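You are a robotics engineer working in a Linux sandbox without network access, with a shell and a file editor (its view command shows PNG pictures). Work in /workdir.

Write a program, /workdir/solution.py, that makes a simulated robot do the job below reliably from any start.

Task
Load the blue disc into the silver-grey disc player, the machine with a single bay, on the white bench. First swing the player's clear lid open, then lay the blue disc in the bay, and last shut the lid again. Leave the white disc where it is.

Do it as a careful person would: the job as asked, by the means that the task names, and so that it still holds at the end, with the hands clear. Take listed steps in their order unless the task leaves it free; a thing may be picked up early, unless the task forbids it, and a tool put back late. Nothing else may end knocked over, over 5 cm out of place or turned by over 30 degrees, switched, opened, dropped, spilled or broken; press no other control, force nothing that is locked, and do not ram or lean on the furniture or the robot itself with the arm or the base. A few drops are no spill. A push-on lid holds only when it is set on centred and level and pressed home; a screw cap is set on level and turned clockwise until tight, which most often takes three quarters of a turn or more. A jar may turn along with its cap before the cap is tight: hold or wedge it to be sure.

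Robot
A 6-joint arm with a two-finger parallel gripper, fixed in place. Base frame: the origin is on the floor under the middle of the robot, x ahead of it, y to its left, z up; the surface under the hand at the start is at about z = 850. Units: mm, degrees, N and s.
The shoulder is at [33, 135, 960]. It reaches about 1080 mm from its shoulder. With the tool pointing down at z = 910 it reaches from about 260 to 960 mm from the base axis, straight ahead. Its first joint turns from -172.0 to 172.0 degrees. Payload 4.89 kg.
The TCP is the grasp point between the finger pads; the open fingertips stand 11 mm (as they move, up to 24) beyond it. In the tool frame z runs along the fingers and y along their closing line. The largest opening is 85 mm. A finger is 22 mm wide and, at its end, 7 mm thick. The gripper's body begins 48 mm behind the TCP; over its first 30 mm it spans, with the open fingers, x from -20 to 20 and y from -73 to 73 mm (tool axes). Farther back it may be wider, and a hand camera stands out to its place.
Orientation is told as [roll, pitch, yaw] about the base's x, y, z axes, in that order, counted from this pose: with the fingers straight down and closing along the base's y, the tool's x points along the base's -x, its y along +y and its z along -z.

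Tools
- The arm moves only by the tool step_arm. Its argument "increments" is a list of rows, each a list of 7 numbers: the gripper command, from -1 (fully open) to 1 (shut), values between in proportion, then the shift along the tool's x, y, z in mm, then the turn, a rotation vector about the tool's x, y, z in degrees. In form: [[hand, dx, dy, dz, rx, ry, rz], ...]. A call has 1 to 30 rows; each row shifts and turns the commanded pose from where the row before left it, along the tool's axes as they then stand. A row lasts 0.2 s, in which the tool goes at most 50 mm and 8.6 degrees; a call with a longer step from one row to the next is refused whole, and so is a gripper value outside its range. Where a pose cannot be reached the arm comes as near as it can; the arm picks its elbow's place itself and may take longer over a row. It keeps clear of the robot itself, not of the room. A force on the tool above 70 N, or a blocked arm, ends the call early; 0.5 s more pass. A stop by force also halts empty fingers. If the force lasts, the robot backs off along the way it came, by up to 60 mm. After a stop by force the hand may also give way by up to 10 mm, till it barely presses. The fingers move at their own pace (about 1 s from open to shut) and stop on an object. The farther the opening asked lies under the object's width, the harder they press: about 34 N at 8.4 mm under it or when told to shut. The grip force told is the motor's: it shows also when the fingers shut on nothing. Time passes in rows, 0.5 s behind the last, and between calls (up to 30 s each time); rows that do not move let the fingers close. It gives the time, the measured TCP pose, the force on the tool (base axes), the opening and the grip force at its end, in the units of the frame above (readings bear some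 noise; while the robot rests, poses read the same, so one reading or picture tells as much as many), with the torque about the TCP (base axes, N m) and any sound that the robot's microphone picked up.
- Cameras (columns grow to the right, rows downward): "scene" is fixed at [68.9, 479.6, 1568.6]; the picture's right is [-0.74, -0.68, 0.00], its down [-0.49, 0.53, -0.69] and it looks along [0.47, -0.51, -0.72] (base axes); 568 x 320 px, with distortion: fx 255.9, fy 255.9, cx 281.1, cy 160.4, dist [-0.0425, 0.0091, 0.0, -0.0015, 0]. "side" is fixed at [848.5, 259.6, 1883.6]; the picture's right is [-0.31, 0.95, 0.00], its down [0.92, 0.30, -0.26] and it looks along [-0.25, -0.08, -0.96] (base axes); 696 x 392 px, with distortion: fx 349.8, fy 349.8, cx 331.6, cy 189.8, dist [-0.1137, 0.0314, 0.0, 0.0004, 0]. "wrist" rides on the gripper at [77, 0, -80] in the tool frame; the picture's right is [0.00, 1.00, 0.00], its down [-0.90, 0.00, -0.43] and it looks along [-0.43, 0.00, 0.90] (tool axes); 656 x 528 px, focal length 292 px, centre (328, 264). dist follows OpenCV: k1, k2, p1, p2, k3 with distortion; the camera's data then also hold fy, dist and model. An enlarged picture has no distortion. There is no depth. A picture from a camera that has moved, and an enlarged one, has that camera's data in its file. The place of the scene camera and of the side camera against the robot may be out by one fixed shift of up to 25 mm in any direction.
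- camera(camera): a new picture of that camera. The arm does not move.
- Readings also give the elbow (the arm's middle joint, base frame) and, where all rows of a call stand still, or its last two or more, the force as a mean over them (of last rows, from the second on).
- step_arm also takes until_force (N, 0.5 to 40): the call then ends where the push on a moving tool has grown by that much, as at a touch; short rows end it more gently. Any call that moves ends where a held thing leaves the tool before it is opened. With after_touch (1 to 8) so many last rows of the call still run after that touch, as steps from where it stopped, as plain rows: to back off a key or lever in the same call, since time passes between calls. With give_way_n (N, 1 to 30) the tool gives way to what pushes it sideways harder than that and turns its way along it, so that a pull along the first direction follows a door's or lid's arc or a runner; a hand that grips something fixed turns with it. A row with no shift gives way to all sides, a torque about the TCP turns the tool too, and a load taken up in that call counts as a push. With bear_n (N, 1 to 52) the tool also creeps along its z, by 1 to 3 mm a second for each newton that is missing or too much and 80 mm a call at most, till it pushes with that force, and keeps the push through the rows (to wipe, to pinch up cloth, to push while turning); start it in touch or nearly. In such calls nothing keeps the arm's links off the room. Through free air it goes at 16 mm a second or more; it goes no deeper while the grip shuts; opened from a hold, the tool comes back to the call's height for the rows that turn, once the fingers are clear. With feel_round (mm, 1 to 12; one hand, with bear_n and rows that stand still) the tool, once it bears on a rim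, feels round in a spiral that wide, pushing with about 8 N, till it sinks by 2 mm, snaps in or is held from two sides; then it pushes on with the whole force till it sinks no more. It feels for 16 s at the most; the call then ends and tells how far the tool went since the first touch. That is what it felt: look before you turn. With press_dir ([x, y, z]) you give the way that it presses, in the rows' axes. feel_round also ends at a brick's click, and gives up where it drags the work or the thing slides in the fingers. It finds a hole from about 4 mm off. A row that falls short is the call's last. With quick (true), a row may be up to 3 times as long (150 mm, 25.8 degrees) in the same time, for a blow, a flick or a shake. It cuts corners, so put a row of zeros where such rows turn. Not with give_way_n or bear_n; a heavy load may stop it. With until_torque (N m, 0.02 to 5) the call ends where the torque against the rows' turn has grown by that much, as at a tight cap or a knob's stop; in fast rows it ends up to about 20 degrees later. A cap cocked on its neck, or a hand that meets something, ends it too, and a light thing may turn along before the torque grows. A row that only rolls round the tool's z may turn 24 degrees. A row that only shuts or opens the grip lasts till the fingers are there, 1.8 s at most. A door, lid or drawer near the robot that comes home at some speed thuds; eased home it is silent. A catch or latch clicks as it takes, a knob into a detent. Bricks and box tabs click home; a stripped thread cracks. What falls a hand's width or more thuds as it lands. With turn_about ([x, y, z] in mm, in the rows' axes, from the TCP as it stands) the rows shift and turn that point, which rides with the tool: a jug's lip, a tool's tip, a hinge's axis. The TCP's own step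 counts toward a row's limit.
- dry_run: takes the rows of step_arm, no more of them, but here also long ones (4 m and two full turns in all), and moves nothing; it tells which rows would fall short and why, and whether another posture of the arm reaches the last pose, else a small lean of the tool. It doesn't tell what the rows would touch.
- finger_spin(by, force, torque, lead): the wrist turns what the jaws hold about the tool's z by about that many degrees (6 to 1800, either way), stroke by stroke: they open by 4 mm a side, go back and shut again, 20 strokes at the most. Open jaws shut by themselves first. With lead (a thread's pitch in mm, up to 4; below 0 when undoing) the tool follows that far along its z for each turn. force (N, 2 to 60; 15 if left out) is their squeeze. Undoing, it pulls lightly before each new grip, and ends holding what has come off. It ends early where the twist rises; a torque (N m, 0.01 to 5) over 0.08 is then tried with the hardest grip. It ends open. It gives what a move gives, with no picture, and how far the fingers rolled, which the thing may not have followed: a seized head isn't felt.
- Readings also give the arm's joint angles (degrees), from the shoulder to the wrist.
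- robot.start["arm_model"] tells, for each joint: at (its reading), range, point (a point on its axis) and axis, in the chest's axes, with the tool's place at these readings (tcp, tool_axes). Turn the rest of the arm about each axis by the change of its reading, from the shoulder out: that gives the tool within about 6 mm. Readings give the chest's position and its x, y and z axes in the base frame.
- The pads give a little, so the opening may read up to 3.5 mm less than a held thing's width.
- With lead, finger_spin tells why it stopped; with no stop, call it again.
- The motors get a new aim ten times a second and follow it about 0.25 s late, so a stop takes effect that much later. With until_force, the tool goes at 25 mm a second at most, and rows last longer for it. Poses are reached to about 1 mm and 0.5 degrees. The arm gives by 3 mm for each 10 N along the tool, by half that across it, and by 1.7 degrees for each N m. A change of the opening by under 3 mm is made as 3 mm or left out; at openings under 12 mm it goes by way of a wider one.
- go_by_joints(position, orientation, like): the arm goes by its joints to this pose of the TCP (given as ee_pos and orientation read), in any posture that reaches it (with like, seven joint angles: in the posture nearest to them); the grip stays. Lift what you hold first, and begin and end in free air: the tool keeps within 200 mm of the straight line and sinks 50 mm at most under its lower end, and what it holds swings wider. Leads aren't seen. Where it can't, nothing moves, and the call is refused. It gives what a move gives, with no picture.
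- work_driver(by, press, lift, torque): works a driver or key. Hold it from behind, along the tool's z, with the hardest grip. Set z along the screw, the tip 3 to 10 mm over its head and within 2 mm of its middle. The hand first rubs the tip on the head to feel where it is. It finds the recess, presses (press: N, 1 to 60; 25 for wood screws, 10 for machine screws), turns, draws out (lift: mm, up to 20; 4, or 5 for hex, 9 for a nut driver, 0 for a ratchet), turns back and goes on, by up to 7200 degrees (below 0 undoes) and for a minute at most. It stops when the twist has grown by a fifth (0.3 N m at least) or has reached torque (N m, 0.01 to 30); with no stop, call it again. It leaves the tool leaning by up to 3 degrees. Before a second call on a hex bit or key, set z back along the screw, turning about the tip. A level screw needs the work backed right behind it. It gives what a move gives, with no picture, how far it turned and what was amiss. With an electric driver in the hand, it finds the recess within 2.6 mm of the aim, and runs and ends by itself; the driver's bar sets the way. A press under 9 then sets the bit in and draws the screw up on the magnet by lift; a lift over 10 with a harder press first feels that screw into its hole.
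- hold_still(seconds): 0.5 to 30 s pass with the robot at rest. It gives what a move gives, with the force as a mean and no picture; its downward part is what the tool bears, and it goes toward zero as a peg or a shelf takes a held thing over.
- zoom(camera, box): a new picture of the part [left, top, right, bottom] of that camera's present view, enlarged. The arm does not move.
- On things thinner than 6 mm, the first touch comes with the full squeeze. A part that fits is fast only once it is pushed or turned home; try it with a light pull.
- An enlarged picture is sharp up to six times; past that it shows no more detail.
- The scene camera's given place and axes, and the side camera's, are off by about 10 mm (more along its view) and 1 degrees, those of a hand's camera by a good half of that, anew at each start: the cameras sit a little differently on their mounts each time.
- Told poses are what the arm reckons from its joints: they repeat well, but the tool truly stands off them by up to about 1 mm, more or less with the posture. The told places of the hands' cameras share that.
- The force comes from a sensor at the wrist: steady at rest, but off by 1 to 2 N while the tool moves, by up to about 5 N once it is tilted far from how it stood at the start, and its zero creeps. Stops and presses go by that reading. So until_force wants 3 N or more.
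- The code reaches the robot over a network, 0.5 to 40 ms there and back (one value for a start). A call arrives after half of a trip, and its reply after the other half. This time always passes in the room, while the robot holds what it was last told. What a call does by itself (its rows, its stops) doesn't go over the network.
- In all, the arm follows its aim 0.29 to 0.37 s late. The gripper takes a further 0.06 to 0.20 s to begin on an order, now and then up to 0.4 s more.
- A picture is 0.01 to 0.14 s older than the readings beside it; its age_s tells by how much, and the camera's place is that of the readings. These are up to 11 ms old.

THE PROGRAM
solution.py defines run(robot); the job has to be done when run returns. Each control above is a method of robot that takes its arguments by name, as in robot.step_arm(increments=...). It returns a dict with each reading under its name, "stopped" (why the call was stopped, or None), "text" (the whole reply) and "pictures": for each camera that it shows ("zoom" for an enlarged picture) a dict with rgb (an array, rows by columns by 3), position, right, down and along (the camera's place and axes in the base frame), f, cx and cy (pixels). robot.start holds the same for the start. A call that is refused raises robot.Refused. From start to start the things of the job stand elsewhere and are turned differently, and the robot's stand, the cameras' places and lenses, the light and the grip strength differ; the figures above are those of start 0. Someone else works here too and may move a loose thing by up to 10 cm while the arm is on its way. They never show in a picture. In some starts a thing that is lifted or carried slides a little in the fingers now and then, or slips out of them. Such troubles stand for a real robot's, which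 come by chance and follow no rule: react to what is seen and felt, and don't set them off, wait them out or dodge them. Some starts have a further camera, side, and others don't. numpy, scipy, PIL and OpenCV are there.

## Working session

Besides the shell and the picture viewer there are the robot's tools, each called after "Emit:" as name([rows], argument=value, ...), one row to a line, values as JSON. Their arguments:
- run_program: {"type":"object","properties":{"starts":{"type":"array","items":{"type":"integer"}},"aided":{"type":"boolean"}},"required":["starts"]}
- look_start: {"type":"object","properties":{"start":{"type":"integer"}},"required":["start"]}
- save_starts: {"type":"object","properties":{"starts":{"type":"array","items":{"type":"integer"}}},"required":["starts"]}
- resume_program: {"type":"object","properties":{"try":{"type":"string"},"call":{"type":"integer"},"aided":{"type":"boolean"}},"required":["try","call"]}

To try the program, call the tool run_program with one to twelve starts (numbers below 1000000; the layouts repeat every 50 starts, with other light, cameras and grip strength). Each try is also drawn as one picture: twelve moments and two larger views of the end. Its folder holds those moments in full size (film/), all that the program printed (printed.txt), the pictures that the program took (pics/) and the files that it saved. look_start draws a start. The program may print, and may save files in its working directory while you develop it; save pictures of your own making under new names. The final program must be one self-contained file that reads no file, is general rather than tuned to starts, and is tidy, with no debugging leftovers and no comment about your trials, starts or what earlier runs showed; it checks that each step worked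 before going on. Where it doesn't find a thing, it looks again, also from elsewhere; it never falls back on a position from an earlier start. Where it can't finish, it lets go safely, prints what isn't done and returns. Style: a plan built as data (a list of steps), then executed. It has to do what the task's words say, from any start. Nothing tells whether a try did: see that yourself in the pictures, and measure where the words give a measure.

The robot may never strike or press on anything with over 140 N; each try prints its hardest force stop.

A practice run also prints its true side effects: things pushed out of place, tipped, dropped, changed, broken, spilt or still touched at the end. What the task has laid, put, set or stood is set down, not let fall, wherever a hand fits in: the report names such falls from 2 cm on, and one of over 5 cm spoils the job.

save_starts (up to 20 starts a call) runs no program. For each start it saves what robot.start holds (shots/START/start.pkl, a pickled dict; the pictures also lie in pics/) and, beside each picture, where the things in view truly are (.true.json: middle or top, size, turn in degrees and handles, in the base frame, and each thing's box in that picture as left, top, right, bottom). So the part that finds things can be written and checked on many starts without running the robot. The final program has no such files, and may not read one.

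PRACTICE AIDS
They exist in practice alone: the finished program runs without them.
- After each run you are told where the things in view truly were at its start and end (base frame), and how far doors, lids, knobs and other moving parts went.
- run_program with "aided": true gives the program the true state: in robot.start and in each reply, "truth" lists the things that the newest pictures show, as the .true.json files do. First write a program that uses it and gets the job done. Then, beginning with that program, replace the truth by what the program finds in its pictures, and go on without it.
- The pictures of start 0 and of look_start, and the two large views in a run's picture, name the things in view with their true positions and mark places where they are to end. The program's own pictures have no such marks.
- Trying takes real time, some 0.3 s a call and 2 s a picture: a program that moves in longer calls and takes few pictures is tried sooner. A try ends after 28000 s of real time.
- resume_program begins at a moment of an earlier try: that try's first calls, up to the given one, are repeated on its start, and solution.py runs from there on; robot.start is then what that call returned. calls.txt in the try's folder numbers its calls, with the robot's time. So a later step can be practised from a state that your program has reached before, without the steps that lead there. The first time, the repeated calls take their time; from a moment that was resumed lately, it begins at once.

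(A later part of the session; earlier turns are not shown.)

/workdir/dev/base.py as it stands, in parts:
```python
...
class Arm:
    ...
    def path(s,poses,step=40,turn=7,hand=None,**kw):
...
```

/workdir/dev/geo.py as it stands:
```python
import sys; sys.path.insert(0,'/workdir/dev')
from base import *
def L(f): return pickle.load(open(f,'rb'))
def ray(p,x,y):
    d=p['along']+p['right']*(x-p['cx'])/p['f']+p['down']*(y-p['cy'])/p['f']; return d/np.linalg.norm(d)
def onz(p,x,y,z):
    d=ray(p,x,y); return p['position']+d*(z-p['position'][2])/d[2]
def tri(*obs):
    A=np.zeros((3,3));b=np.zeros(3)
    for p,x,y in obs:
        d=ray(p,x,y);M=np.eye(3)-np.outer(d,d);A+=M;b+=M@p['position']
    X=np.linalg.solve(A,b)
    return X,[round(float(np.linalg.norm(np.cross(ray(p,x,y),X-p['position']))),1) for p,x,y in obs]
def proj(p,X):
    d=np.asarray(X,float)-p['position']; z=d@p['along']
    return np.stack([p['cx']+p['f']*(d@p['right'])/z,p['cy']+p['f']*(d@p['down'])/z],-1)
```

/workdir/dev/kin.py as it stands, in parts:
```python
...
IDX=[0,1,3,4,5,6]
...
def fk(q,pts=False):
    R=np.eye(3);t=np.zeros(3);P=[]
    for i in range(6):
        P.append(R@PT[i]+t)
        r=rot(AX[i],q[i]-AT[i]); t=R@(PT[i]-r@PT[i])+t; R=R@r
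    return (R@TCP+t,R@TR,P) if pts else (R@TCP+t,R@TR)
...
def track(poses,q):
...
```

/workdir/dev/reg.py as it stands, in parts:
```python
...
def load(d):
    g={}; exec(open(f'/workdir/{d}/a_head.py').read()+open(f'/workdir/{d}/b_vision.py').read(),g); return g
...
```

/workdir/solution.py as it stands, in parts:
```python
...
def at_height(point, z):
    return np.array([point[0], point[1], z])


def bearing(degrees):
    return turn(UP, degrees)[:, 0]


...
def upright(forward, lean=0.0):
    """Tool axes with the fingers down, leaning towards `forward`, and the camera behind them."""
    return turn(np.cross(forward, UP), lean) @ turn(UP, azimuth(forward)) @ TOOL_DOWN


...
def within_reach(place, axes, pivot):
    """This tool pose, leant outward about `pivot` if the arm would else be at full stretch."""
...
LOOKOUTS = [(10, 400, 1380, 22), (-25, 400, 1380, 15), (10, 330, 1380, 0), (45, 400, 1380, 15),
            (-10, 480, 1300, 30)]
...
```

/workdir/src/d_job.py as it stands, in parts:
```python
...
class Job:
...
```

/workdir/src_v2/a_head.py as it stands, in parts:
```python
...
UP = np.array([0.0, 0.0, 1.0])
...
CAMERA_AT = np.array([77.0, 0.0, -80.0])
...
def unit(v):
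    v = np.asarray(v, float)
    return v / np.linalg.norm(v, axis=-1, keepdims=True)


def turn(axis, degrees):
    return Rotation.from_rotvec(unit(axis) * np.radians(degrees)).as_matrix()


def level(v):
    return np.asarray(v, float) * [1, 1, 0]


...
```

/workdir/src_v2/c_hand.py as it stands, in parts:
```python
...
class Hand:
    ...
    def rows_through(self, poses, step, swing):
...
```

```bash
cd /workdir && cat src/c_hand.py src/d_job.py
```

```text
# ---------------------------------------------------------------- moving

class Hand:
    """Takes the tool through poses, each a (position, axes) pair in the base frame."""

    def __init__(self, robot):
        self.robot = robot
        self.opening = WIDE
        self.sounds = ""
        self.note(robot.start)
        self.aim = self.tcp

    def note(self, reply):
        self.reply = reply
        axes = Rotation.from_euler("xyz", reply["orientation"], degrees=True).as_matrix()
        self.tcp = np.array(reply["ee_pos"], float), axes @ TOOL_DOWN
        self.gap = reply["finger_gap"]
        self.sounds += str(reply.get("heard") or "")
        return reply

    def row(self, shift=(0, 0, 0), spin=(0, 0, 0)):
        return [float(x) for x in (1 - 2 * self.opening / WIDE, *shift, *spin)]

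    def rows_through(self, poses, step, swing):
        rows = []
        place, axes = self.aim
        for goal, goal_axes in poses:
            spin = Rotation.from_matrix(axes.T @ goal_axes).as_rotvec(degrees=True)
            count = int(np.ceil(max(np.linalg.norm(goal - place) / step,
                                    np.linalg.norm(spin) / swing, 1e-6)))
            for _ in range(count):
                rows.append(self.row(axes.T @ (goal - place) / count, spin / count))
                axes = axes @ Rotation.from_rotvec(spin / count, degrees=True).as_matrix()
            place = goal
        return rows

    def travel(self, poses, step=45, swing=8, **options):
        """Returns why the arm stopped on the way, or None."""
        rows = self.rows_through(poses, step, swing)
        for first in range(0, len(rows), 30):
            reply = self.note(self.robot.step_arm(increments=rows[first:first + 30], **options))
            if reply["stopped"]:
                self.aim = self.tcp
                return reply["stopped"]
        self.aim = poses[-1]
        if np.linalg.norm(self.aim[0] - self.tcp[0]) > 10:
            self.aim = self.tcp
            return "the arm fell short of its aim"
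        return None

    def move(self, *poses, opening=None, **pace):
        if opening is not None:
            self.opening = opening
        trouble = self.travel(poses, **pace)
        if trouble:
            raise Setback(trouble)

    def shifted(self, offset):
        return self.aim[0] + offset, self.aim[1]

    def touch(self, offset):
        """Feel along `offset`; returns whether something was met."""
        return self.travel([self.shifted(offset)], step=2, until_force=4) is not None

    def grip(self, opening):
        self.opening = opening
        self.note(self.robot.step_arm(increments=[self.row()] * 3))

    def withdraw(self):
        """Back out along the fingers, then rise clear with the fingers pointing steeply down."""
        pointing = self.aim[1][:, 2]
        place, axes = self.shifted(-60 * pointing)
        poses = [(place, axes)]
        pitch = np.degrees(np.arcsin(np.clip(-pointing[2], -1, 1)))
        if pitch < 70:
            axes = turn(np.cross(UP, pointing), 70 - pitch) @ axes
        poses.append((at_height(place, max(place[2], DECK_Z + 140)), axes))
        self.travel(poses, step=30)

    def picture(self, mount):
        self.note(self.robot.step_arm(increments=[self.row()]))
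        picture = self.robot.camera(camera="wrist")["pictures"]["wrist"]
        return View(picture, self.tcp, self.gap, mount)


# ---------------------------------------------------------------- the job

# Camera stations for a search, as (bearing, distance from the base axis, height, lean).
LOOKOUTS = [(10, 400, 1380, 22), (-25, 400, 1380, 15), (10, 330, 1380, 0), (45, 400, 1380, 15),
            (-10, 480, 1300, 30)]
# Shifts of the camera between close looks at one thing, which move any glare on it.
SIDESTEPS = (0, -50, 50, 0)
# Views of the disc that true up the camera, as (turn of the hand, height, shift to the left).
CALIBRATION_VIEWS = [(0, 300, 0), (90, 280, 0), (90, 160, 0), (0, 160, 90), (0, 160, -90),
                     (-90, 160, 0), (-90, 280, 0)]
# Stretch of the edge, to the right of the robot, where the arm can take the disc with a level hand.
PINCH_STRETCH = (330.0, 620.0)
EDGE_MARGIN = 16.0
PINCH_HEADING = 22.0
PINCH_DEPTH = 30.0
# The disc goes in over the bay's front right corner, where the hand has the most room.
LAY_HEADING = 47.0
CARRY_PITCH = 28.0
CLEARANCE = 14.0
OVER_WALLS = DECK_Z + WALL_HEIGHT + CLEARANCE
SEAT_HEIGHT = 9.0


class Job:
    def __init__(self, robot):
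        self.hand = Hand(robot)
        self.mount = np.zeros(6)
        self.player = self.edge = self.disc = None
        self.lid_angle = None
        self.depth = None
        self.disc_was_held = False

    # ---- looking

    def look(self, place, forward, lean, opening=WIDE):
        axes = upright(forward, lean)
        pose = within_reach(place - axes @ CAMERA_AT, axes, at_height(place, BENCH_Z))
        self.hand.move(pose, opening=opening)
        return self.hand.picture(self.mount)

    def look_round(self):
        for towards, distance, height, lean in LOOKOUTS:
            yield self.look(at_height(distance * bearing(towards), height), bearing(towards), lean)

    def look_at_player(self, aside=0):
        """Measure the player and its lid from close by, and return the view."""
        for shift in (aside, *SIDESTEPS[1:]):
            station = self.player.world([10 + shift, -180, 272])
            view = self.look(station, self.player.back, 22)
            seen = find_player(view, self.player)
            if seen is not None:
                moved = np.linalg.norm(seen.world([0, 0, 272]) - self.player.world([0, 0, 272]))
                self.player = seen
                self.lid_angle = find_lid_angle(view, seen)
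                if moved < 25 and self.lid_angle is not None:
                    return view
        raise Setback("the player and its lid can't be made out")

    def spot_disc(self, view):
        disc = find_disc(view)
        if disc is None and self.disc_was_held:
            return find_flipped_disc(view, self.player)
        return disc

    def look_at_disc(self):
        """Measure the disc from close by, searching for it if it isn't where it was last."""
        def deep_in_player(disc):
            return not disc.on_bench and self.player.local(disc.centre)[1] > -50

        def close_view(aside):
            if deep_in_player(self.disc):
                return self.look_at_player(aside)
            station = self.disc.centre + self.player.axes @ [aside, -40, 240]
            return self.look(station, self.player.back, 2, 0 if self.disc.on_bench else WIDE)

        def wide_views():
            for u in (0, 200, -150):
                yield self.look(self.player.world([u, -340, 380]), self.player.back, 4)
            yield self.look_at_player()
            yield from self.look_round()

        for aside in (0, *SIDESTEPS):
            seen = self.spot_disc(close_view(aside))
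            if seen is None:
                seen = next(filter(None, map(self.spot_disc, wide_views())), None)
                if seen is None:
                    break
            elif deep_in_player(seen) == deep_in_player(self.disc):
                self.disc = seen
                return
            self.disc = seen
        raise Setback("the blue disc isn't to be seen")

    def confirm_disc(self):
        """Check from where the hand is that the disc still lies where it was measured."""
        fit = fit_flat_disc(self.hand.picture(self.mount), self.disc)
        if fit.quality < 0.25 or np.linalg.norm(fit.values[:2] - self.disc.centre[:2]) > 5:
            raise Setback("the disc is no longer where it was")

    # ---- states

    def disc_at_bay(self):
        """Whether the disc lies in the bay or across its walls."""
        u, v, height = self.player.local(self.disc.centre)
        return inside(BAY, u, v, DISC_RADIUS - 4) and 0 < height < 35 and self.disc.tilt < 35

    def disc_leans_on_player(self):
        _, v, height = self.player.local(self.disc.centre)
        rises_to_player = self.disc.top @ self.player.back < 0
        return -DISC_RADIUS < v - BODY[2] < 5 and height < 5 and rises_to_player

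    def disc_seated(self):
        offset = self.player.local(self.disc.centre) - SEAT_HEIGHT * UP
        return np.linalg.norm(offset) < 5 and self.disc.tilt < 3

    def holding_disc(self):
        return self.depth is not None and 0.5 < self.hand.gap < 4

    # ---- steps

    def find_things(self):
        self.player = self.disc = None
        for view in self.look_round():
            self.player = self.player or find_player(view)
            self.disc = self.disc or find_disc(view, slack=0.1)
            if self.player and self.disc:
                return
        raise Setback("the %s isn't to be seen" % ("blue disc" if self.player else "player"))

    def true_up_camera(self):
        outward = unit(level(self.disc.centre))
        sightings = []
        for spin, height, aside in CALIBRATION_VIEWS:
            place = self.disc.centre + height * UP + aside * np.cross(UP, outward)
            axes = upright(turn(UP, spin) @ outward)
            self.hand.move(within_reach(place, axes, self.disc.centre), opening=WIDE)
            view = self.hand.picture(self.mount)
            seen = find_disc(view, slack=0.1)
            if seen is not None:
                sightings.append((view, fit_flat_disc(view, flat_disc(seen.centre))))
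        if len(sightings) < len(CALIBRATION_VIEWS) - 1:
            raise Setback("the disc went out of sight")
        mount, misfit_left = fit_mount(sightings)
        if misfit_left > 0.8:
            raise Setback("the views of the disc don't agree")
        self.mount = mount

    def find_edge(self):
        self.look_at_player()
        start = Frame(at_height(self.player.world([50, BODY[2] - 30, 0]), BENCH_Z), self.player.yaw)
        for inset in (140, 60, 220):
            view = self.look(start.world([0, -inset, 400]), start.back, -16)
            self.edge = find_bench_edge(view, start)
            if self.edge is not None:
                return
        raise Setback("the bench's front edge isn't to be seen")

    def swing_lid(self, angles):
        """Take the lid by the sides of its tab and lead it round the hinge through `angles`.

        The arc widens a little on the way, so that the hand doesn't bear on the hinge.
        """
        def at_tab(angle, short=0.0, above=0.0):
            axes = upright(self.player.back, 50 - 0.08 * angle)
            radius = TAB_RADIUS + abs(angle - angles[0]) / 60
            tip = self.player.world(on_lid(angle, 0, radius)) + above * UP
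            return tip - axes[:, 2] * (fingertip(TAB_WIDTH) + short), axes

        hand = self.hand
        hand.move(at_tab(angles[0], 60, 20), at_tab(angles[0], 30), opening=TAB_WIDTH + 20)
        hand.move(at_tab(angles[0]), step=8, until_force=6)
        hand.grip(TAB_WIDTH - 5)
        if not TAB_WIDTH - 3 < hand.gap < TAB_WIDTH + 4:
            raise Setback("the fingers missed the lid's tab")
        hand.travel([at_tab(angle) for angle in angles[1:]], until_force=15)
        hand.grip(TAB_WIDTH + 20)
        hand.move(hand.shifted(-70 * hand.aim[1][:, 2]))
        self.look_at_player()

    def open_lid(self):
        self.look_at_player()
        if self.lid_angle < 88:
            self.swing_lid(np.r_[np.arange(self.lid_angle, LID_OPEN - 2, 4), LID_OPEN])
        if self.lid_angle < 88:
            raise Setback("the lid isn't open")

    def slide_disc(self, spot, shift):
        """Press on the disc at `spot` with the shut fingertips and slide it along by `shift`."""
        hand = self.hand
        place, axes = within_reach(spot + UP * fingertip(0), upright(self.player.back), spot)
        hand.move((place + 12 * UP, axes), opening=0)
        if not hand.touch(-20 * UP):
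            raise Setback("the fingers didn't meet the disc")
        self.confirm_disc()
        hand.move(hand.shifted(-3.3 * UP), hand.shifted(shift - 3.3 * UP), step=6)
        hand.move(hand.shifted(25 * UP))
        self.disc = flat_disc(self.disc.centre + shift, self.disc.normal)

    def draw_disc_down(self):
        """Hook a corner of the fingertips into the hole of a leaning disc and lead it down flat."""
        hand, tilt = self.hand, self.disc.tilt
        axes = upright(self.player.back, min(tilt - 55, 0)) @ turn(UP, 45)
        place = self.disc.centre - axes @ [*FINGER_CORNER, fingertip(0)]
        hand.move((place + 90 * UP - 20 * self.player.back, axes), (place + 6 * UP, axes),
                  opening=0, step=30)
        if hand.touch(-16 * UP):
            now, lower = (leaning(self.player, 0, angle).centre for angle in (tilt, min(tilt, 30)))
            off_deck = 1.25 * (lower - now) - 10 * self.player.back - 2.5 * UP
            path = [-1.5 * UP, off_deck, off_deck - 6 * self.player.back - 12 * UP]
            hand.travel([hand.shifted(offset) for offset in path], step=3, until_force=12)
        hand.move(hand.shifted(70 * UP - 20 * self.player.back))

    def bring_disc_to_edge(self):
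        edge = self.edge
        robot_u, player_u = edge.local([0, 0, 0])[0], edge.local(self.player.origin)[0]
        low = np.clip(player_u - 50, *(robot_u + np.array(PINCH_STRETCH)))
        high = np.clip(player_u + 190, *(robot_u + np.array(PINCH_STRETCH)))
        for _ in range(10):
            self.look_at_disc()
            if self.disc_at_bay():
                return
            if not self.disc.on_bench:
                if not self.disc_leans_on_player():
                    raise Setback("the disc lies where the fingers can't get at it")
                self.draw_disc_down()
                continue
            u, v, _ = edge.local(self.disc.centre)
            if not low - 20 < u < high + 20:
                shift = (np.clip(u, low, high) - u) * edge.right
            elif abs(v - EDGE_MARGIN) > 6:
                shift = (EDGE_MARGIN - v) * edge.back
            else:
                return
            self.slide_disc(self.disc.centre + 25 * edge.back, shift)
        raise Setback("the disc doesn't follow the fingers")

    def pick_up_disc(self):
        """Take the disc by its faces where it overhangs, and turn it over if its label is down."""
        if self.disc_at_bay():
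            return
        hand, heading = self.hand, self.edge.heading(PINCH_HEADING)
        inset = self.edge.local(self.disc.centre)[1]
        depth = min(PINCH_DEPTH, DISC_RADIUS - (inset + 10) / np.cos(np.radians(PINCH_HEADING)))
        grasp = self.disc.centre - heading * (DISC_RADIUS - depth + fingertip(0)) - 0.3 * UP
        rolls = (0, 90, 180) if self.disc.flipped else (0,)

        def near_grasp(ahead, above, pitch, roll):
            return grasp + ahead * heading + above * UP, sideways(heading, pitch) @ turn(UP, roll)

        hand.move(near_grasp(-30, 190, 80, 0), near_grasp(-55, 100, 30, 0), opening=25)
        self.confirm_disc()
        hand.move(*(near_grasp(-55, 100, 30, roll) for roll in rolls),
                  near_grasp(-55, 0, 0, rolls[-1]))
        hand.move(near_grasp(0, 0, 0, rolls[-1]), step=8, until_force=5)
        hand.grip(0)
        self.depth, self.disc_was_held = depth, True
        if not self.holding_disc():
            raise Setback("the fingers shut on nothing")
        if self.disc.flipped:
            hand.move(near_grasp(0, CLEARANCE, 0, 180),
                      *(near_grasp(60, 95, 15, roll) for roll in rolls[::-1]), step=30)
            self.disc = flat_disc(self.disc.centre)

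    def holding(self, far_rim, heading, pitch=CARRY_PITCH):
        """The tool pose that puts the far rim of the held disc at this point."""
        axes = sideways(heading, pitch)
        return far_rim - axes[:, 2] * (2 * DISC_RADIUS - self.depth + fingertip(0)), axes

    def before_player(self):
        """Where the held disc's far rim is over the free bench just ahead of the player."""
        return at_height(self.player.world([-20, BODY[2] - 60, 0]), BENCH_Z + CLEARANCE)

    def lay_down(self, far_rim, heading):
        """Set the far rim down, loosen, lower the near rim on the lower finger and slip it out."""
        def resting(tilt, pitch, opening, drawn):
            near_rim = far_rim - 2 * DISC_RADIUS * sideways(heading, tilt)[:, 2]
            axes = sideways(heading, pitch)
            return near_rim + axes @ [0, opening / 2, self.depth - drawn - fingertip(opening)], axes

        hand = self.hand
        hand.travel([self.holding(far_rim, heading)], step=5, until_force=4)
        if hand.aim[0][2] > self.holding(far_rim, heading)[0][2] + 8 or not self.holding_disc():
            raise Setback("the disc didn't come down where it should")
        hand.move(resting(CARRY_PITCH, CARRY_PITCH, 13, 0), opening=15)
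        hand.grip(15)
        hand.move(resting(24, 40, 15, 4), step=5, swing=3, until_force=5)
        hand.move(resting(24, 40, 20, 4), opening=22)
        hand.move(resting(19, 45, 22, 10), resting(13, 50, 22, 12), step=3, swing=3, until_force=5)
        hand.move(hand.shifted(-22 * hand.aim[1][:, 2] - 2 * heading), step=3)
        hand.move(hand.shifted(-50 * hand.aim[1][:, 2]), step=20)
        self.depth = None

    def lay_disc_in_bay(self):
        """Carry the disc in; the last stretch is felt out, as it may have slid in the fingers."""
        if self.disc_at_bay():
            return
        hand, heading = self.hand, self.player.heading(LAY_HEADING)
        picked = self.edge.heading(PINCH_HEADING)
        start = self.disc.centre + DISC_RADIUS * picked + CLEARANCE * UP
        goal = self.player.origin + 57 * heading + UP
        over_goal = at_height(goal, OVER_WALLS)
        hand.move(self.holding(start, picked, 3), self.holding(start, picked),
                  self.holding(self.before_player(), heading), step=30, swing=6)
        self.disc = flat_disc(self.before_player() - 53 * heading)
        hand.move(self.holding(at_height(self.before_player(), OVER_WALLS), heading),
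                  self.holding(over_goal - 30 * self.player.back, heading), step=30)
        hand.move(self.holding(over_goal, heading), step=5, until_force=4)
        self.lay_down(goal, heading)
        self.disc = Disc(self.player.world([0, 0, SEAT_HEIGHT]), UP)

    def seat_disc(self):
        """Slide the disc, with a finger on each side of its hole, till it drops onto the spindle.

        A disc that lies far across a wall is held level on that wall and eased in by short strokes.
        """
        hand, axes = self.hand, upright(self.player.back)
        for _ in range(12):
            self.look_at_disc()
            if self.disc_seated():
                return
            if not self.disc_at_bay():
                raise Setback("the disc isn't in the bay")
            spot, stroke = self.disc.centre, level(self.player.origin - self.disc.centre)
            if np.linalg.norm(stroke) > 50:
                u, v, _ = np.abs(self.player.local(spot))
                on_wall = self.player.origin - stroke / max(u / (BAY[1] + 2), v / (BAY[3] + 2))
                stroke = 16 * unit(stroke)
                spot = at_height(on_wall - stroke / 2, DECK_Z + WALL_HEIGHT)
            else:
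                stroke -= UP * max(stroke @ self.disc.top, 0)
            over_spot = spot + UP * (fingertip(24) + 13)
            hand.move(within_reach(over_spot + 60 * UP, axes, spot), (over_spot, axes),
                      opening=24, step=30)
            if hand.touch(-20 * UP):
                hand.move(hand.shifted(-1.5 * UP), hand.shifted(stroke - 1.5 * UP), step=2)
            hand.move(hand.shifted(50 * UP))
        raise Setback("the disc doesn't settle on the spindle")

    def shut_lid(self):
        self.look_at_player()
        for home in (-1.0, -1.6):
            self.hand.sounds = ""
            self.swing_lid(np.r_[np.arange(self.lid_angle, 3, -4), min(self.lid_angle, 1.5), home])
            if "click" in self.hand.sounds:
                break
        if self.lid_angle > 0:
            raise Setback("the lid isn't shut")

    def check_result(self):
        self.look_at_disc()
        if not self.disc_seated():
            raise Setback("the disc isn't on the spindle")

    def let_go(self):
        """Leave the hand empty and in free air, with a held disc set down on the bench."""
        hand = self.hand
        if self.holding_disc():
            heading, spot = self.player.heading(LAY_HEADING), self.before_player()
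            hand.travel([hand.shifted(40 * UP), self.holding(at_height(spot, OVER_WALLS), heading),
                         self.holding(spot, heading)], step=30)
            try:
                self.lay_down(at_height(spot, BENCH_Z + 1), heading)
            except Setback:
                hand.grip(22)
        elif TAB_WIDTH - 8 < hand.gap < TAB_WIDTH + 8:
            hand.grip(TAB_WIDTH + 20)
        self.depth = None
        hand.withdraw()


# ---------------------------------------------------------------- the plan

Step = namedtuple("Step", "name action tries take_up_at")

PLAN = [
    Step("find the player and the blue disc", Job.find_things, 2, Job.find_things),
    Step("true up the hand camera", Job.true_up_camera, 4, Job.find_things),
    Step("find the bench's edge", Job.find_edge, 3, Job.find_things),
    Step("open the lid", Job.open_lid, 4, Job.open_lid),
    Step("slide the disc over the edge", Job.bring_disc_to_edge, 6, Job.open_lid),
    Step("pick up the disc", Job.pick_up_disc, 5, Job.bring_disc_to_edge),
    Step("lay the disc in the bay", Job.lay_disc_in_bay, 6, Job.open_lid),
    Step("seat the disc on the spindle", Job.seat_disc, 4, Job.open_lid),
    Step("shut the lid", Job.shut_lid, 4, Job.shut_lid),
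    Step("check that the disc is in place", Job.check_result, 2, Job.open_lid),
]


def run(robot):
    job = Job(robot)
    actions = [step.action for step in PLAN]
    setbacks = Counter()
    index = 0
    while index < len(PLAN):
        step = PLAN[index]
        try:
            step.action(job)
            index += 1
        except (Setback, robot.Refused) as reason:
            print(f"Could not {step.name}: {reason}")
            job.let_go()
            setbacks[step.name] += 1
            if setbacks[step.name] >= step.tries:
                print("Not done: " + "; ".join(s.name for s in PLAN[index:]))
                return
            index = actions.index(step.take_up_at)
    print("The blue disc is in the player and the lid is shut.")
```

```bash
cd /workdir && ls runs | tail -3 && ls runs/* -d | tail -1 && cat dev/kin.py && python3 -c "
import pickle
s=pickle.load(open('shots/128/start.pkl','rb'))
for k,v in s.items():
    if k not in('pictures','text'): print(k,v)
"
```

```text
036_start138
036_start139
036_start153
runs/036_start153
import sys; sys.path.insert(0,'/workdir/dev')
from geo import *
from scipy.optimize import least_squares
M=L('/workdir/shots/0/start.pkl')['arm_model']
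IDX=[0,1,3,4,5,6]
AT=np.array(M['at'])[IDX]; PT=np.array(M['point'])[IDX]+[0,0,960]; AX=np.array(M['axis'])[IDX]; RG=np.array(M['range'])[IDX]
TCP=np.array(M['tcp'])+[0,0,960]; TR=np.array(M['tool_axes']).T
def fk(q,pts=False):
    R=np.eye(3);t=np.zeros(3);P=[]
    for i in range(6):
        P.append(R@PT[i]+t)
        r=rot(AX[i],q[i]-AT[i]); t=R@(PT[i]-r@PT[i])+t; R=R@r
    return (R@TCP+t,R@TR,P) if pts else (R@TCP+t,R@TR)
def ik(p,R,q0):
    def f(q):
        a,b=fk(q); return np.r_[a-p,300*Rot.from_matrix(b@R.T).as_rotvec()]
    s=least_squares(f,q0,method='lm'); return s.x,np.linalg.norm(s.fun)
def frame(z,y):
    z=np.asarray(z,float);z=z/np.linalg.norm(z); y=np.asarray(y,float); y=y-z*(y@z); y/=np.linalg.norm(y); return np.c_[np.cross(y,z),y,z]
def track(poses,q):
    p,R=fk(q); out=[]
    for P,Q in poses:
        rv=Rot.from_matrix(R.T@Q).as_rotvec(); n=max(2,int(np.degrees(np.linalg.norm(rv))/10),int(np.linalg.norm(P-p)/60))
        for k in range(1,n+1):
            q,e=ik(p+(P-p)*k/n,R@Rot.from_rotvec(rv*k/n).as_matrix(),q); out.append((q,e))
        p,R=P,Q
    return out
stopped None
time_s 0.0
ee_pos [186.2, 340.2, 1284.9]
orientation [0.1, 0.0, 0.0]
ft_force [0.0, 0.0, 0.0]
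wrist_torque [0.0, 0.0, 0.0]
finger_gap 85.2
grip_force 0.0
joint angles [47.9, -16.6, 0.0, 82.6, 66.1, 90.0, 48.0]
elbow [-26.0, -85.1, 1367.0]
chest position [0.0, 0.0, 960.1]
chest axes [[1.0, 0.0, 0.0], [0.0, 1.0, 0.0], [0.0, 0.0, 1.0]]
arm_model {'at': [47.94, -16.59, 0.0, 82.58, 66.08, 89.96, 47.97], 'range': [[-170.0, 170.0], [-95.0, 112.0], [0.0, 0.0], [2.0, 164.0], [-66.0, 273.0], [-170.0, 170.0], [-175.0, 175.0]], 'point': [[60.0, 0.0, 0.0], [-42.5, 92.5, 0.0], [-42.5, 92.5, 0.0], [-26.5, -85.4, 407.3], [213.4, 180.5, 566.8], [119.1, 265.6, 566.8], [186.2, 340.0, 466.9]], 'axis': [[0.0, 0.0, 1.0], [-0.7424, 0.67, 0.0], [0.0, 0.0, 0.0], [-0.7424, 0.67, 0.0], [0.7424, -0.67, 0.0], [-0.67, -0.7424, -0.0015], [0.0005, 0.0016, -1.0]], 'slides': [False, False, False, False, False, False, False], 'tcp': [186.3, 340.2, 324.9], 'tool_axes': [[-1.0, 0.0006, -0.0005], [0.0006, 1.0, 0.0016], [0.0005, 0.0016, -1.0]]}
```

```bash
cd /workdir && d=$(ls -d runs/*036* | head -1); ls $d | head -30; for x in $(find runs -path '*036*' -name calls.txt | grep 128); do head -12 $x | cut -c1-300; done
```

```text
calls.txt
film
film.png
pics
printed.txt
solution.py
1 0.9 s step_arm
2 2.1 s step_arm
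3 4.5 s step_arm
4 5.3 s step_arm
5 5.3 s camera
6 9.2 s step_arm
7 10.0 s step_arm
8 10.0 s camera
9 13.2 s step_arm
10 14.0 s step_arm
11 14.0 s camera
12 15.4 s step_arm
```

```bash
cd /workdir && cat runs/036_start128/printed.txt | head; cat dev/log.py; cat mk.sh; cat > /tmp/k.py <<'E'
import sys; sys.path.insert(0,'/workdir/dev'); sys.path.insert(0,'/workdir')
from kin import *
import solution as S
s=L('/workdir/shots/128/start.pkl')
q=np.array(s['joint angles'])[IDX]
print(fk(q))
towards,d,h,lean=S.LOOKOUTS[0]
axes=S.upright(S.bearing(towards),lean); place=S.at_height(d*S.bearing(towards),h)
pose=S.within_reach(place-axes@S.CAMERA_AT,axes,S.at_height(place,850))
print(pose)
for q,e in track([pose],q): print(np.round(q,1),round(e,2))
E
python3 /tmp/k.py
```

```text
Could not find the player and the blue disc: the arm fell short of its aim
The blue disc is in the player and the lid is shut.


# ================= dev logging (not part of the final program)
import pickle as _pk
_S={'n':0,'T':{}}
_U=np.array([1,-1,0])/2**.5; _V=np.array([1,1,0])/2**.5
def _b(p): p=np.asarray(p,float); return np.round([p@_U,p@_V,p[2]],1)
def _picture(self,mount):
    self.note(self.robot.step_arm(increments=[self.row()]))
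    d=self.robot.camera(camera="wrist"); p=dict(d["pictures"]["wrist"])
    _S['T']={t['name']:t for t in d.get('truth') or []}
    p.update(truth=d.get('truth'),tp=self.tcp[0],tR=self.tcp[1],gap=self.gap,mount=mount)
    ok,jp=cv2.imencode('.png',p['rgb']); q=dict(p); q['rgb']=jp
    _S['n']+=1; _pk.dump(q,open('w%03d.pkl'%_S['n'],'wb'))
    return View(p,self.tcp,self.gap,mount)
Hand.picture=_picture
_LOG=[]
def _wrap(name,after):
    f=getattr(Job,name)
    def g(self,*a,**k):
        r=f(self,*a,**k); after(self); return r
    g.__name__=name; setattr(Job,name,g)
def _lp(j):
    T=_S['T']; s='w%d lid %s'%(_S['n'],j.lid_angle)
    if 'player bay' in T: s+=' (%s) err %s'%(T.get('player lid',{}).get('now'),_b(j.player.origin-T['player bay']['top'])[:2])
    _LOG.append(s)
def _ld(j):
    T=_S['T']; s='w%d disc %s tilt %.1f'%(_S['n'],j.player.local(j.disc.centre).round(1),j.disc.tilt)
    if 'master disc' in T: s+=' err %s'%_b(j.disc.centre-T['master disc']['centre'])
    _LOG.append(s)
    if not j.disc.on_bench and not j.disc_seated(): print(s)
_wrap('look_at_player',_lp); _wrap('look_at_disc',_ld)
_wrap('true_up_camera',lambda j:_LOG.append('mount %s'%j.mount.round(1)))
_wrap('find_edge',lambda j:_LOG.append('edge %.1f %.1f'%(j.player.local(j.edge.origin)[1],j.edge.yaw)))
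PLAN=[s._replace(action=getattr(Job,s.action.__name__),take_up_at=getattr(Job,s.take_up_at.__name__)) for s in PLAN]
_lg=Job.let_go
def _let_go(j):
    _LOG.append('SETBACK t=%s tcp %s gap %s'%(j.hand.reply['time_s'],_b(j.hand.tcp[0]),j.hand.gap))
    print('   t',j.hand.reply['time_s'],'tcp',j.player and j.player.local(j.hand.tcp[0]).round()); _lg(j)
Job.let_go=_let_go
_run=run
def run(robot):
    try: _run(robot)
    finally: open('log.txt','w').write('\n'.join(_LOG)+'\n')
#!/bin/bash
cd /workdir; cat src/a_head.py src/b_vision.py src/c_hand.py src/d_job.py > solution.py
[ "$1" = final ] || cat dev/log.py $1 >> solution.py
python3 -c "import ast;ast.parse(open('solution.py').read())"
(array([ 186.56838355,  340.00536072, 1284.84402602]), array([[-0.99999811,  0.00167009,  0.00104607],
       [ 0.00167139,  0.99999783,  0.00124587],
       [-0.00104398,  0.00124765, -0.99999872]]))
(array([ 493.74487374,   87.06054283, 1334.66999933]), array([[-9.13097848e-01, -1.73648178e-01,  3.68915478e-01],
       [-1.61003787e-01,  9.84807753e-01,  6.50497523e-02],
       [-3.74606593e-01, -1.00908361e-17, -9.27183855e-01]]))
[ 37.9 -19.8  84.2  67.6  91.9  36.3] 0.0
[ 27.1 -22.   85.4  70.4  92.5  23.7] 0.0
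[ 16.2 -22.9  86.1  74.1  91.6  11.1] 0.0
[  5.8 -22.5  86.1  78.3  89.4  -0.7] 0.0
[ -3.2 -20.6  85.3  82.7  86.1 -10.9] 0.0
[-10.7 -17.4  83.6  86.9  82.4 -19.3] 0.0
```

```bash
cd /workdir && cat > dev/first.py <<'E'
def run(robot):
    job = Job(robot)
    h = job.hand
    towards, d, ht, lean = LOOKOUTS[0]
    axes = upright(bearing(towards), lean); place = at_height(d*bearing(towards), ht)
    pose = within_reach(place - axes @ CAMERA_AT, axes, at_height(place, 850))
    rows = h.rows_through([pose], 45, 8)
    print(np.round(rows,1))
    print(robot.dry_run(increments=rows)['text'])
    r = robot.step_arm(increments=rows)
    print(r['stopped'], r['text'])
    print({k:v for k,v in r.items() if k not in ('pictures','text')})
E
./mk.sh dev/first.py
```

```text
(no output)
```

Emit:
run_program(starts=[128], aided=true)

```text
start 128: the program ran to its end; ended at 1 s after 2 calls; force stops 0; side effects: none; picture: runs/038_start128/film.png
truly, at the start (base frame, mm): player lid middle [835.0, 269.0, 936.0], turned to -0.0 degrees (shut 0.0, open 100.0); master disc middle [641.0, 107.0, 851.0], turned 164.0 degrees; player bay top [838.0, 272.0, 910.0], turned -45.0 degrees
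truly, at the end (base frame, mm): player lid middle [835.0, 269.0, 936.0], turned to -0.0 degrees (shut 0.0, open 100.0); master disc middle [641.0, 107.0, 851.0], turned 164.0 degrees; player bay top [838.0, 272.0, 910.0], turned -45.0 degrees
truly, parts that move: player lid turns from 0 (shut) to 100 (open) degrees: -0 at the start, -0 to -0 on the way, -0 at the end
[[ -1.  -34.2 -28.1  -5.6  -0.2  -2.4  -1.1]
 [ -1.  -33.8 -28.8  -4.2  -0.2  -2.4  -1.1]
 [ -1.  -33.4 -29.4  -2.9  -0.2  -2.4  -1.1]
 [ -1.  -33.  -30.   -1.6  -0.2  -2.4  -1.1]
 [ -1.  -32.4 -30.6  -0.3  -0.2  -2.4  -1.1]
 [ -1.  -31.8 -31.3   0.9  -0.2  -2.4  -1.1]
 [ -1.  -31.1 -31.9   2.2  -0.2  -2.4  -1.1]
 [ -1.  -30.4 -32.5   3.4  -0.2  -2.4  -1.1]
 [ -1.  -29.6 -33.1   4.5  -0.2  -2.4  -1.1]]
would fall short: row 1, 2, 3, 4, 5, 6, 7, 8, 9 (row 1: the arm would meet the robot's body; short by 35.0 mm and 2.0 degrees; another posture of the arm reaches the last pose)
None time_s: 0.9
ee_pos: [193.9, 333.5, 1285.9]
orientation: [-0.1, -0.5, 0.0]
ft_force: [-0.1, 0.5, 0.0]
wrist_torque: [-0.08, -0.02, 0.0]
finger_gap: 85.2
grip_force: 0.0
joint angles: [46.5, -17.0, 0.0, 82.8, 66.0, 90.4, 46.6]
elbow: [-30.9, -85.1, 1365.9]
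out of reach, approached as far as the arm can: row 1 (row 1: the arm would meet the robot's body; short by 35.0 mm and 2.0 degrees)
joints allow a turn about the tool's z of: [120.0, -220.0]
chest position: [0.0, 0.0, 960.1]
chest axes: [[1.0, 0.0, 0.0], [0.0, 1.0, 0.0], [0.0, 0.0, 1.0]]
{'stopped': None, 'time_s': 0.9, 'ee_pos': [193.9, 333.5, 1285.9], 'orientation': [-0.1, -0.5, 0.0], 'ft_force': [-0.1, 0.5, 0.0], 'wrist_torque': [-0.08, -0.02, 0.0], 'finger_gap': 85.2, 'grip_force': 0.0, 'joint angles': [46.5, -17.0, 0.0, 82.8, 66.0, 90.4, 46.6], 'elbow': [-30.9, -85.1, 1365.9], 'out of reach, approached as far as the arm can': "row 1 (row 1: the arm would meet the robot's body; short by 35.0 mm and 2.0 degrees)", "joints allow a turn about the tool's z of": [120.0, -220.0], 'chest position': [0.0, 0.0, 960.1], 'chest axes': [[1.0, 0.0, 0.0], [0.0, 1.0, 0.0], [0.0, 0.0, 1.0]], 'truth': [{'name': 'player lid', 'centre': [835.0, 269.0, 936.0], 'handles': [[775.0, 209.0, 937.0]], 'moves': 'turns', 'axis': [-0.71, 0.71, 0.0], 'pivot': [894.0, 329.0, 935.0], 'now': -0.0, 'shut_open': [0.0, 100.0]}, {'name': 'master disc', 'centre': [641.0, 107.0, 851.0], 'size': [120.0, 120.0, 1.0], 'yaw': 164.0, 'tilt': 0, 'foot_top_z': [850.0, 851.0]}, {'name': 'player bay', 'top': [838.0, 272.0, 910.0], 'size': [160.0, 150.0], 'yaw': -45.0}]}
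```

Emit:
look_start(start=128)

```text
time_s: 0.0
ee_pos: [186.2, 340.2, 1284.9]
orientation: [0.1, 0.0, 0.0]
ft_force: [0.0, 0.0, 0.0]
wrist_torque: [0.0, 0.0, 0.0]
finger_gap: 85.2
grip_force: 0.0
joint angles: [47.9, -16.6, 0.0, 82.6, 66.1, 90.0, 48.0]
elbow: [-26.0, -85.1, 1367.0]
chest position: [0.0, 0.0, 960.1]
chest axes: [[1.0, 0.0, 0.0], [0.0, 1.0, 0.0], [0.0, 0.0, 1.0]]
pictures: runs/039_start128/pics/000_scene.png, runs/039_start128/pics/000_wrist.png, runs/039_start128/pics/000_side.png
```

View /workdir/runs/038_start128/film.png

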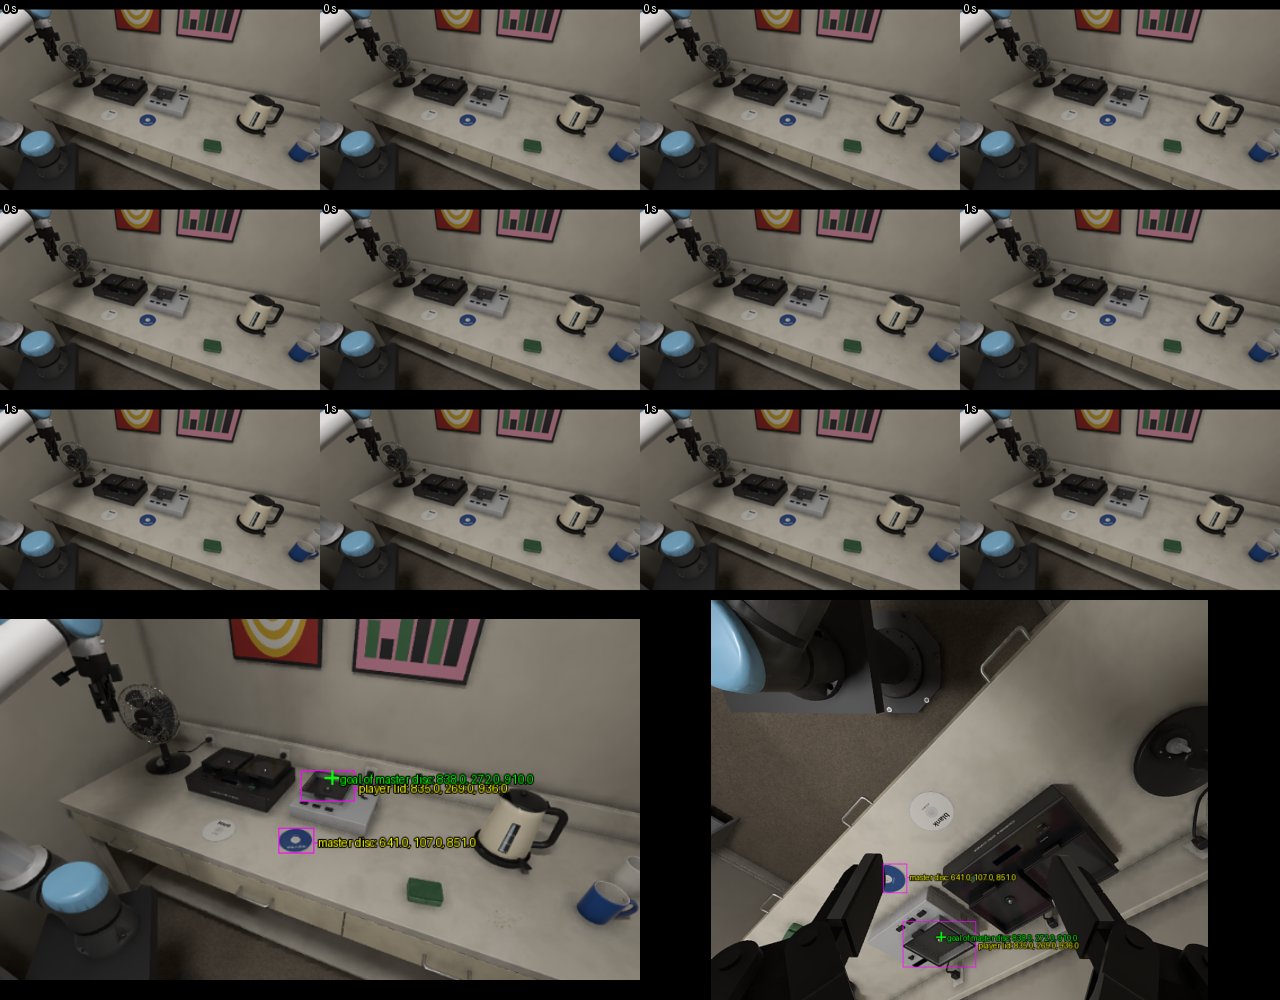

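```bash
cd /workdir && cat > /tmp/k.py <<'E'
import sys,glob,os; sys.path.insert(0,'/workdir/dev')
from geo import *
for d in sorted(glob.glob('shots/*'),key=lambda x:int(os.path.basename(x))):
    s=L(d+'/start.pkl')
    print(os.path.basename(d), np.round(s['pictures']['scene']['position']), np.round(s['pictures']['side']['position']) if 'side' in s['pictures'] else '-', 'tcp',np.round(s['ee_pos']),'elbow',np.round(s['elbow']))
E
python3 /tmp/k.py
```

```text
0 [  69.  480. 1569.] [ 848.  260. 1884.] tcp [ 337.  192. 1270.] elbow [ -89.  -23. 1357.]
1 [ 410.  465. 1420.] [ 596.  -49. 1911.] tcp [ 337.  193. 1307.] elbow [ -74.  -20. 1363.]
2 [ 420. -625. 1574.] [ 803.   25. 1853.] tcp [ 332.  288. 1303.] elbow [ -15.  -30. 1377.]
3 [  65.  624. 1571.] [ 575.  123. 1948.] tcp [ 196.  335. 1324.] elbow [ -18.  -71. 1372.]
4 [ 248. -484. 1574.] [ 679.  364. 1895.] tcp [ 434.  191. 1238.] elbow [ -20.   -5. 1377.]
5 [  75. -628. 1575.] [ 706.  139. 1894.] tcp [ 459.   13. 1275.] elbow [ -24.   34. 1375.]
6 [ 244.  621. 1422.] [ 718.  -92. 1916.] tcp [ 455.  -10. 1258.] elbow [ -30.   43. 1373.]
7 [ 217. -617. 1575.] [ 700.  164. 1904.] tcp [ 442.  -56. 1304.] elbow [ -15.   49. 1376.]
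8 [ 245.  478. 1574.] [ 767.  320. 1903.] tcp [ 338. -191. 1282.] elbow [ -12.  128. 1359.]
9 [ 412. -618. 1577.] [ 680. -143. 1908.] tcp [ 312.  230. 1302.] elbow [ -70.  -38. 1363.]
10 [ 256.  490. 1422.] [ 791.  313. 1861.] tcp [ 450.  151. 1255.] elbow [ -18.    4. 1378.]
11 [ 238.  617. 1424.] [ 722.   96. 1916.] tcp [ 275.  274. 1282.] elbow [ -62.  -60. 1363.]
12 [ 235.  615. 1424.] [ 704.   77. 1940.] tcp [ 314. -228. 1341.] elbow [  18.  107. 1369.]
13 [ 236.  467. 1421.] [ 580.  296. 1923.] tcp [ 372. -108. 1328.] elbow [ -31.   94. 1365.]
14 [ 242.  477. 1573.] [ 866. -140. 1868.] tcp [ 387.  -23. 1340.] elbow [ -49.   66. 1366.]
15 [  86.  497. 1420.] [ 775.  -44. 1927.] tcp [ 496. -261. 1238.] elbow [  72.   -2. 1385.]
16 [ 234.  472. 1573.] [ 822.  290. 1857.] tcp [ 436.  108. 1264.] elbow [ -40.   14. 1373.]
17 [  77.  627. 1418.] [ 853.  -45. 1868.] tcp [ 411. -175. 1270.] elbow [  -2.   75. 1374.]
18 [ 236.  624. 1572.] [ 436.  120. 1928.] tcp [ 322. -216. 1314.] elbow [   7.  119. 1365.]
19 [ 232. -465. 1423.] [ 835.   72. 1881.] tcp [ 372.  110. 1296.] elbow [ -85.   19. 1359.]
20 [ 246.  620. 1432.] [ 811.  144. 1895.] tcp [ 387.  -23. 1323.] elbow [ -57.   70. 1363.]
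21 [ 242.  496. 1564.] [ 710.   43. 1924.] tcp [ 466.  189. 1253.] elbow [  11.   -0. 1382.]
22 [  76.  622. 1586.] [ 698.  238. 1912.] tcp [ 243.  303. 1337.] elbow [ -29.  -57. 1372.]
23 [ 408.  615. 1420.] [ 502.  143. 1941.] tcp [ 304.  307. 1266.] elbow [ -29.  -46. 1373.]
24 [ 431. -477. 1425.] [ 876.   79. 1874.] tcp [ 465.   92. 1263.] elbow [ -16.   15. 1378.]
25 [ 397.  614. 1419.] [ 772.  324. 1934.] tcp [ 249.  404. 1251.] elbow [  20.  -33. 1382.]
26 [ 396. -617. 1576.] [ 507.  418. 1866.] tcp [ 282.  266. 1309.] elbow [ -54.  -52. 1366.]
27 [ 428. -629. 1577.] [ 646.   63. 1929.] tcp [ 267.  392. 1265.] elbow [  20.  -30. 1382.]
28 [  84.  500. 1576.] [ 800.  111. 1937.] tcp [ 423. -232. 1244.] elbow [  22.   57. 1380.]
29 [ 417.  619. 1419.] [ 615.  316. 1900.] tcp [ 442.  -42. 1245.] elbow [ -38.   57. 1370.]
30 [  85. -635. 1586.] [ 966.  202. 1847.] tcp [ 388.   17. 1321.] elbow [ -65.   56. 1362.]
31 [ 239. -472. 1416.] [ 806. -260. 1867.] tcp [ 463. -104. 1278.] elbow [   4.   45. 1379.]
32 [ 415. -467. 1420.] [ 982.   56. 1934.] tcp [ 388.   11. 1325.] elbow [ -62.   57. 1363.]
33 [ 421. -471. 1420.] [ 756.  247. 2249.] tcp [ 382.  -72. 1334.] elbow [ -40.   83. 1365.]
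34 [ 404. -465. 1418.] [ 633.  494. 1954.] tcp [ 231.  312. 1342.] elbow [ -22.  -58. 1373.]
35 [  62.  618. 1576.] [ 805.  310. 1871.] tcp [ 371.  113. 1298.] elbow [ -85.   17. 1359.]
36 [ 235.  622. 1414.] [ 618.  167. 1920.] tcp [ 497. -108. 1243.] elbow [  22.   31. 1382.]
37 [ 222. -618. 1574.] [ 795.  142. 1944.] tcp [ 387.  -26. 1332.] elbow [ -52.   69. 1364.]
38 [ 248.  630. 1577.] [ 826.  160. 1894.] tcp [ 471.  -56. 1264.] elbow [  -7.   41. 1378.]
39 [  53.  468. 1574.] [ 626.  -16. 1907.] tcp [ 417. -170. 1258.] elbow [  -4.   75. 1373.]
128 [ 412. -621. 1573.] [ 833.  396. 1900.] tcp [ 186.  340. 1285.] elbow [ -26.  -85. 1367.]
```

```bash
cd /workdir && cat > dev/first.py <<'E'
def run(robot):
    job = Job(robot)
    h = job.hand
    p,R=h.tcp
    def t(name,poses):
        rows=h.rows_through(poses,45,8)[:30]
        print(name, robot.dry_run(increments=rows)['text'][:170].replace('\n',' | '))
    for n,d in dict(x=[90,0,0],nx=[-90,0,0],y=[0,90,0],ny=[0,-90,0],z=[0,0,90],nz=[0,0,-90],d=[90,-80,0],out=[45,80,0]).items():
        t(n,[(p+d,R)])
    for n,ax in dict(rx=[1,0,0],ry=[0,1,0],rz=[0,0,1]).items():
        for a in(-20,20): t(n+str(a),[(p,turn(ax,a)@R)])
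    for towards, d, ht, lean in LOOKOUTS:
        axes = upright(bearing(towards), lean); place = at_height(d*bearing(towards), ht)
        pose = within_reach(place - axes @ CAMERA_AT, axes, at_height(place, 850))
        t('look%d'%towards,[pose])
        t(' via up',[(p+60*UP,R),pose])
        t(' via out',[(p+60*unit(level(p)),R),pose])
E
./mk.sh dev/first.py
```

```text
(no output)
```

Emit:
run_program(starts=[128], aided=true)

```text
start 128: the program ran to its end; ended at 0 s after 29 calls; force stops 0; side effects: none; picture: runs/040_start128/film.png
truly, at the start (base frame, mm): player lid middle [835.0, 269.0, 936.0], turned to -0.0 degrees (shut 0.0, open 100.0); master disc middle [641.0, 107.0, 851.0], turned 164.0 degrees; player bay top [838.0, 272.0, 910.0], turned -45.0 degrees
truly, at the end (base frame, mm): player lid middle [835.0, 269.0, 936.0], turned to -0.0 degrees (shut 0.0, open 100.0); master disc middle [641.0, 107.0, 851.0], turned 164.0 degrees; player bay top [838.0, 272.0, 910.0], turned -45.0 degrees
truly, parts that move: player lid turns from 0 (shut) to 100 (open) degrees: -0 at the start, -0 to -0 on the way, -0 at the end
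x every row is in reach
nx would fall short: row 1, 2 (row 1: the arm would meet the robot's body; short by 41.0 mm and 0.0 degrees; no clear posture reaches the last pose from here; it does with t
y every row is in reach
ny would fall short: row 1, 2 (row 1: the arm would meet the robot's body; short by 44.0 mm and 0.0 degrees; no clear posture reaches the last pose from here; it does with t
z every row is in reach
nz would fall short: row 1, 2 (row 1: the arm would meet the robot's body; short by 41.0 mm and 0.0 degrees; no clear posture reaches the last pose from here; it does with t
d every row is in reach
out every row is in reach
rx-20 every row is in reach
rx20 would fall short: row 1, 2, 3 (row 1: the arm would meet the robot's body; short by 0.0 mm and 6.0 degrees; no clear posture reaches the last pose from here; it does with
ry-20 would fall short: row 1, 2, 3 (row 1: the arm would meet the robot's body; short by 0.0 mm and 6.0 degrees; no clear posture reaches the last pose from here; it does with
ry20 every row is in reach
rz-20 every row is in reach
rz20 every row is in reach
look10 would fall short: row 1, 2, 3, 4, 5, 6, 7, 8, 9 (row 1: the arm would meet the robot's body; short by 35.0 mm and 2.0 degrees; another posture of the arm reaches the last
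 via up every row is in reach
 via out every row is in reach
look-25 would fall short: row 1, 2, 3, 4, 5, 6, 7, 8, 9, 10, 11, 12, 13, 14 (row 1: the arm would meet the robot's body; short by 39.0 mm and 2.0 degrees; another posture of the 
 via up every row is in reach
 via out every row is in reach
look10 would fall short: row 1, 2, 3, 4, 5, 6, 7, 8 (row 1: the arm would meet the robot's body; short by 36.0 mm and 1.0 degrees; another posture of the arm reaches the last po
 via up every row is in reach
 via out every row is in reach
look45 every row is in reach
 via up every row is in reach
 via out every row is in reach
look-10 would fall short: row 1, 2, 3, 4, 5, 6, 7, 8, 9, 10, 11, 12, 13, 14 (row 1: the arm would meet the robot's body; short by 37.0 mm and 2.0 degrees; another posture of the 
 via up every row is in reach
 via out every row is in reach
```

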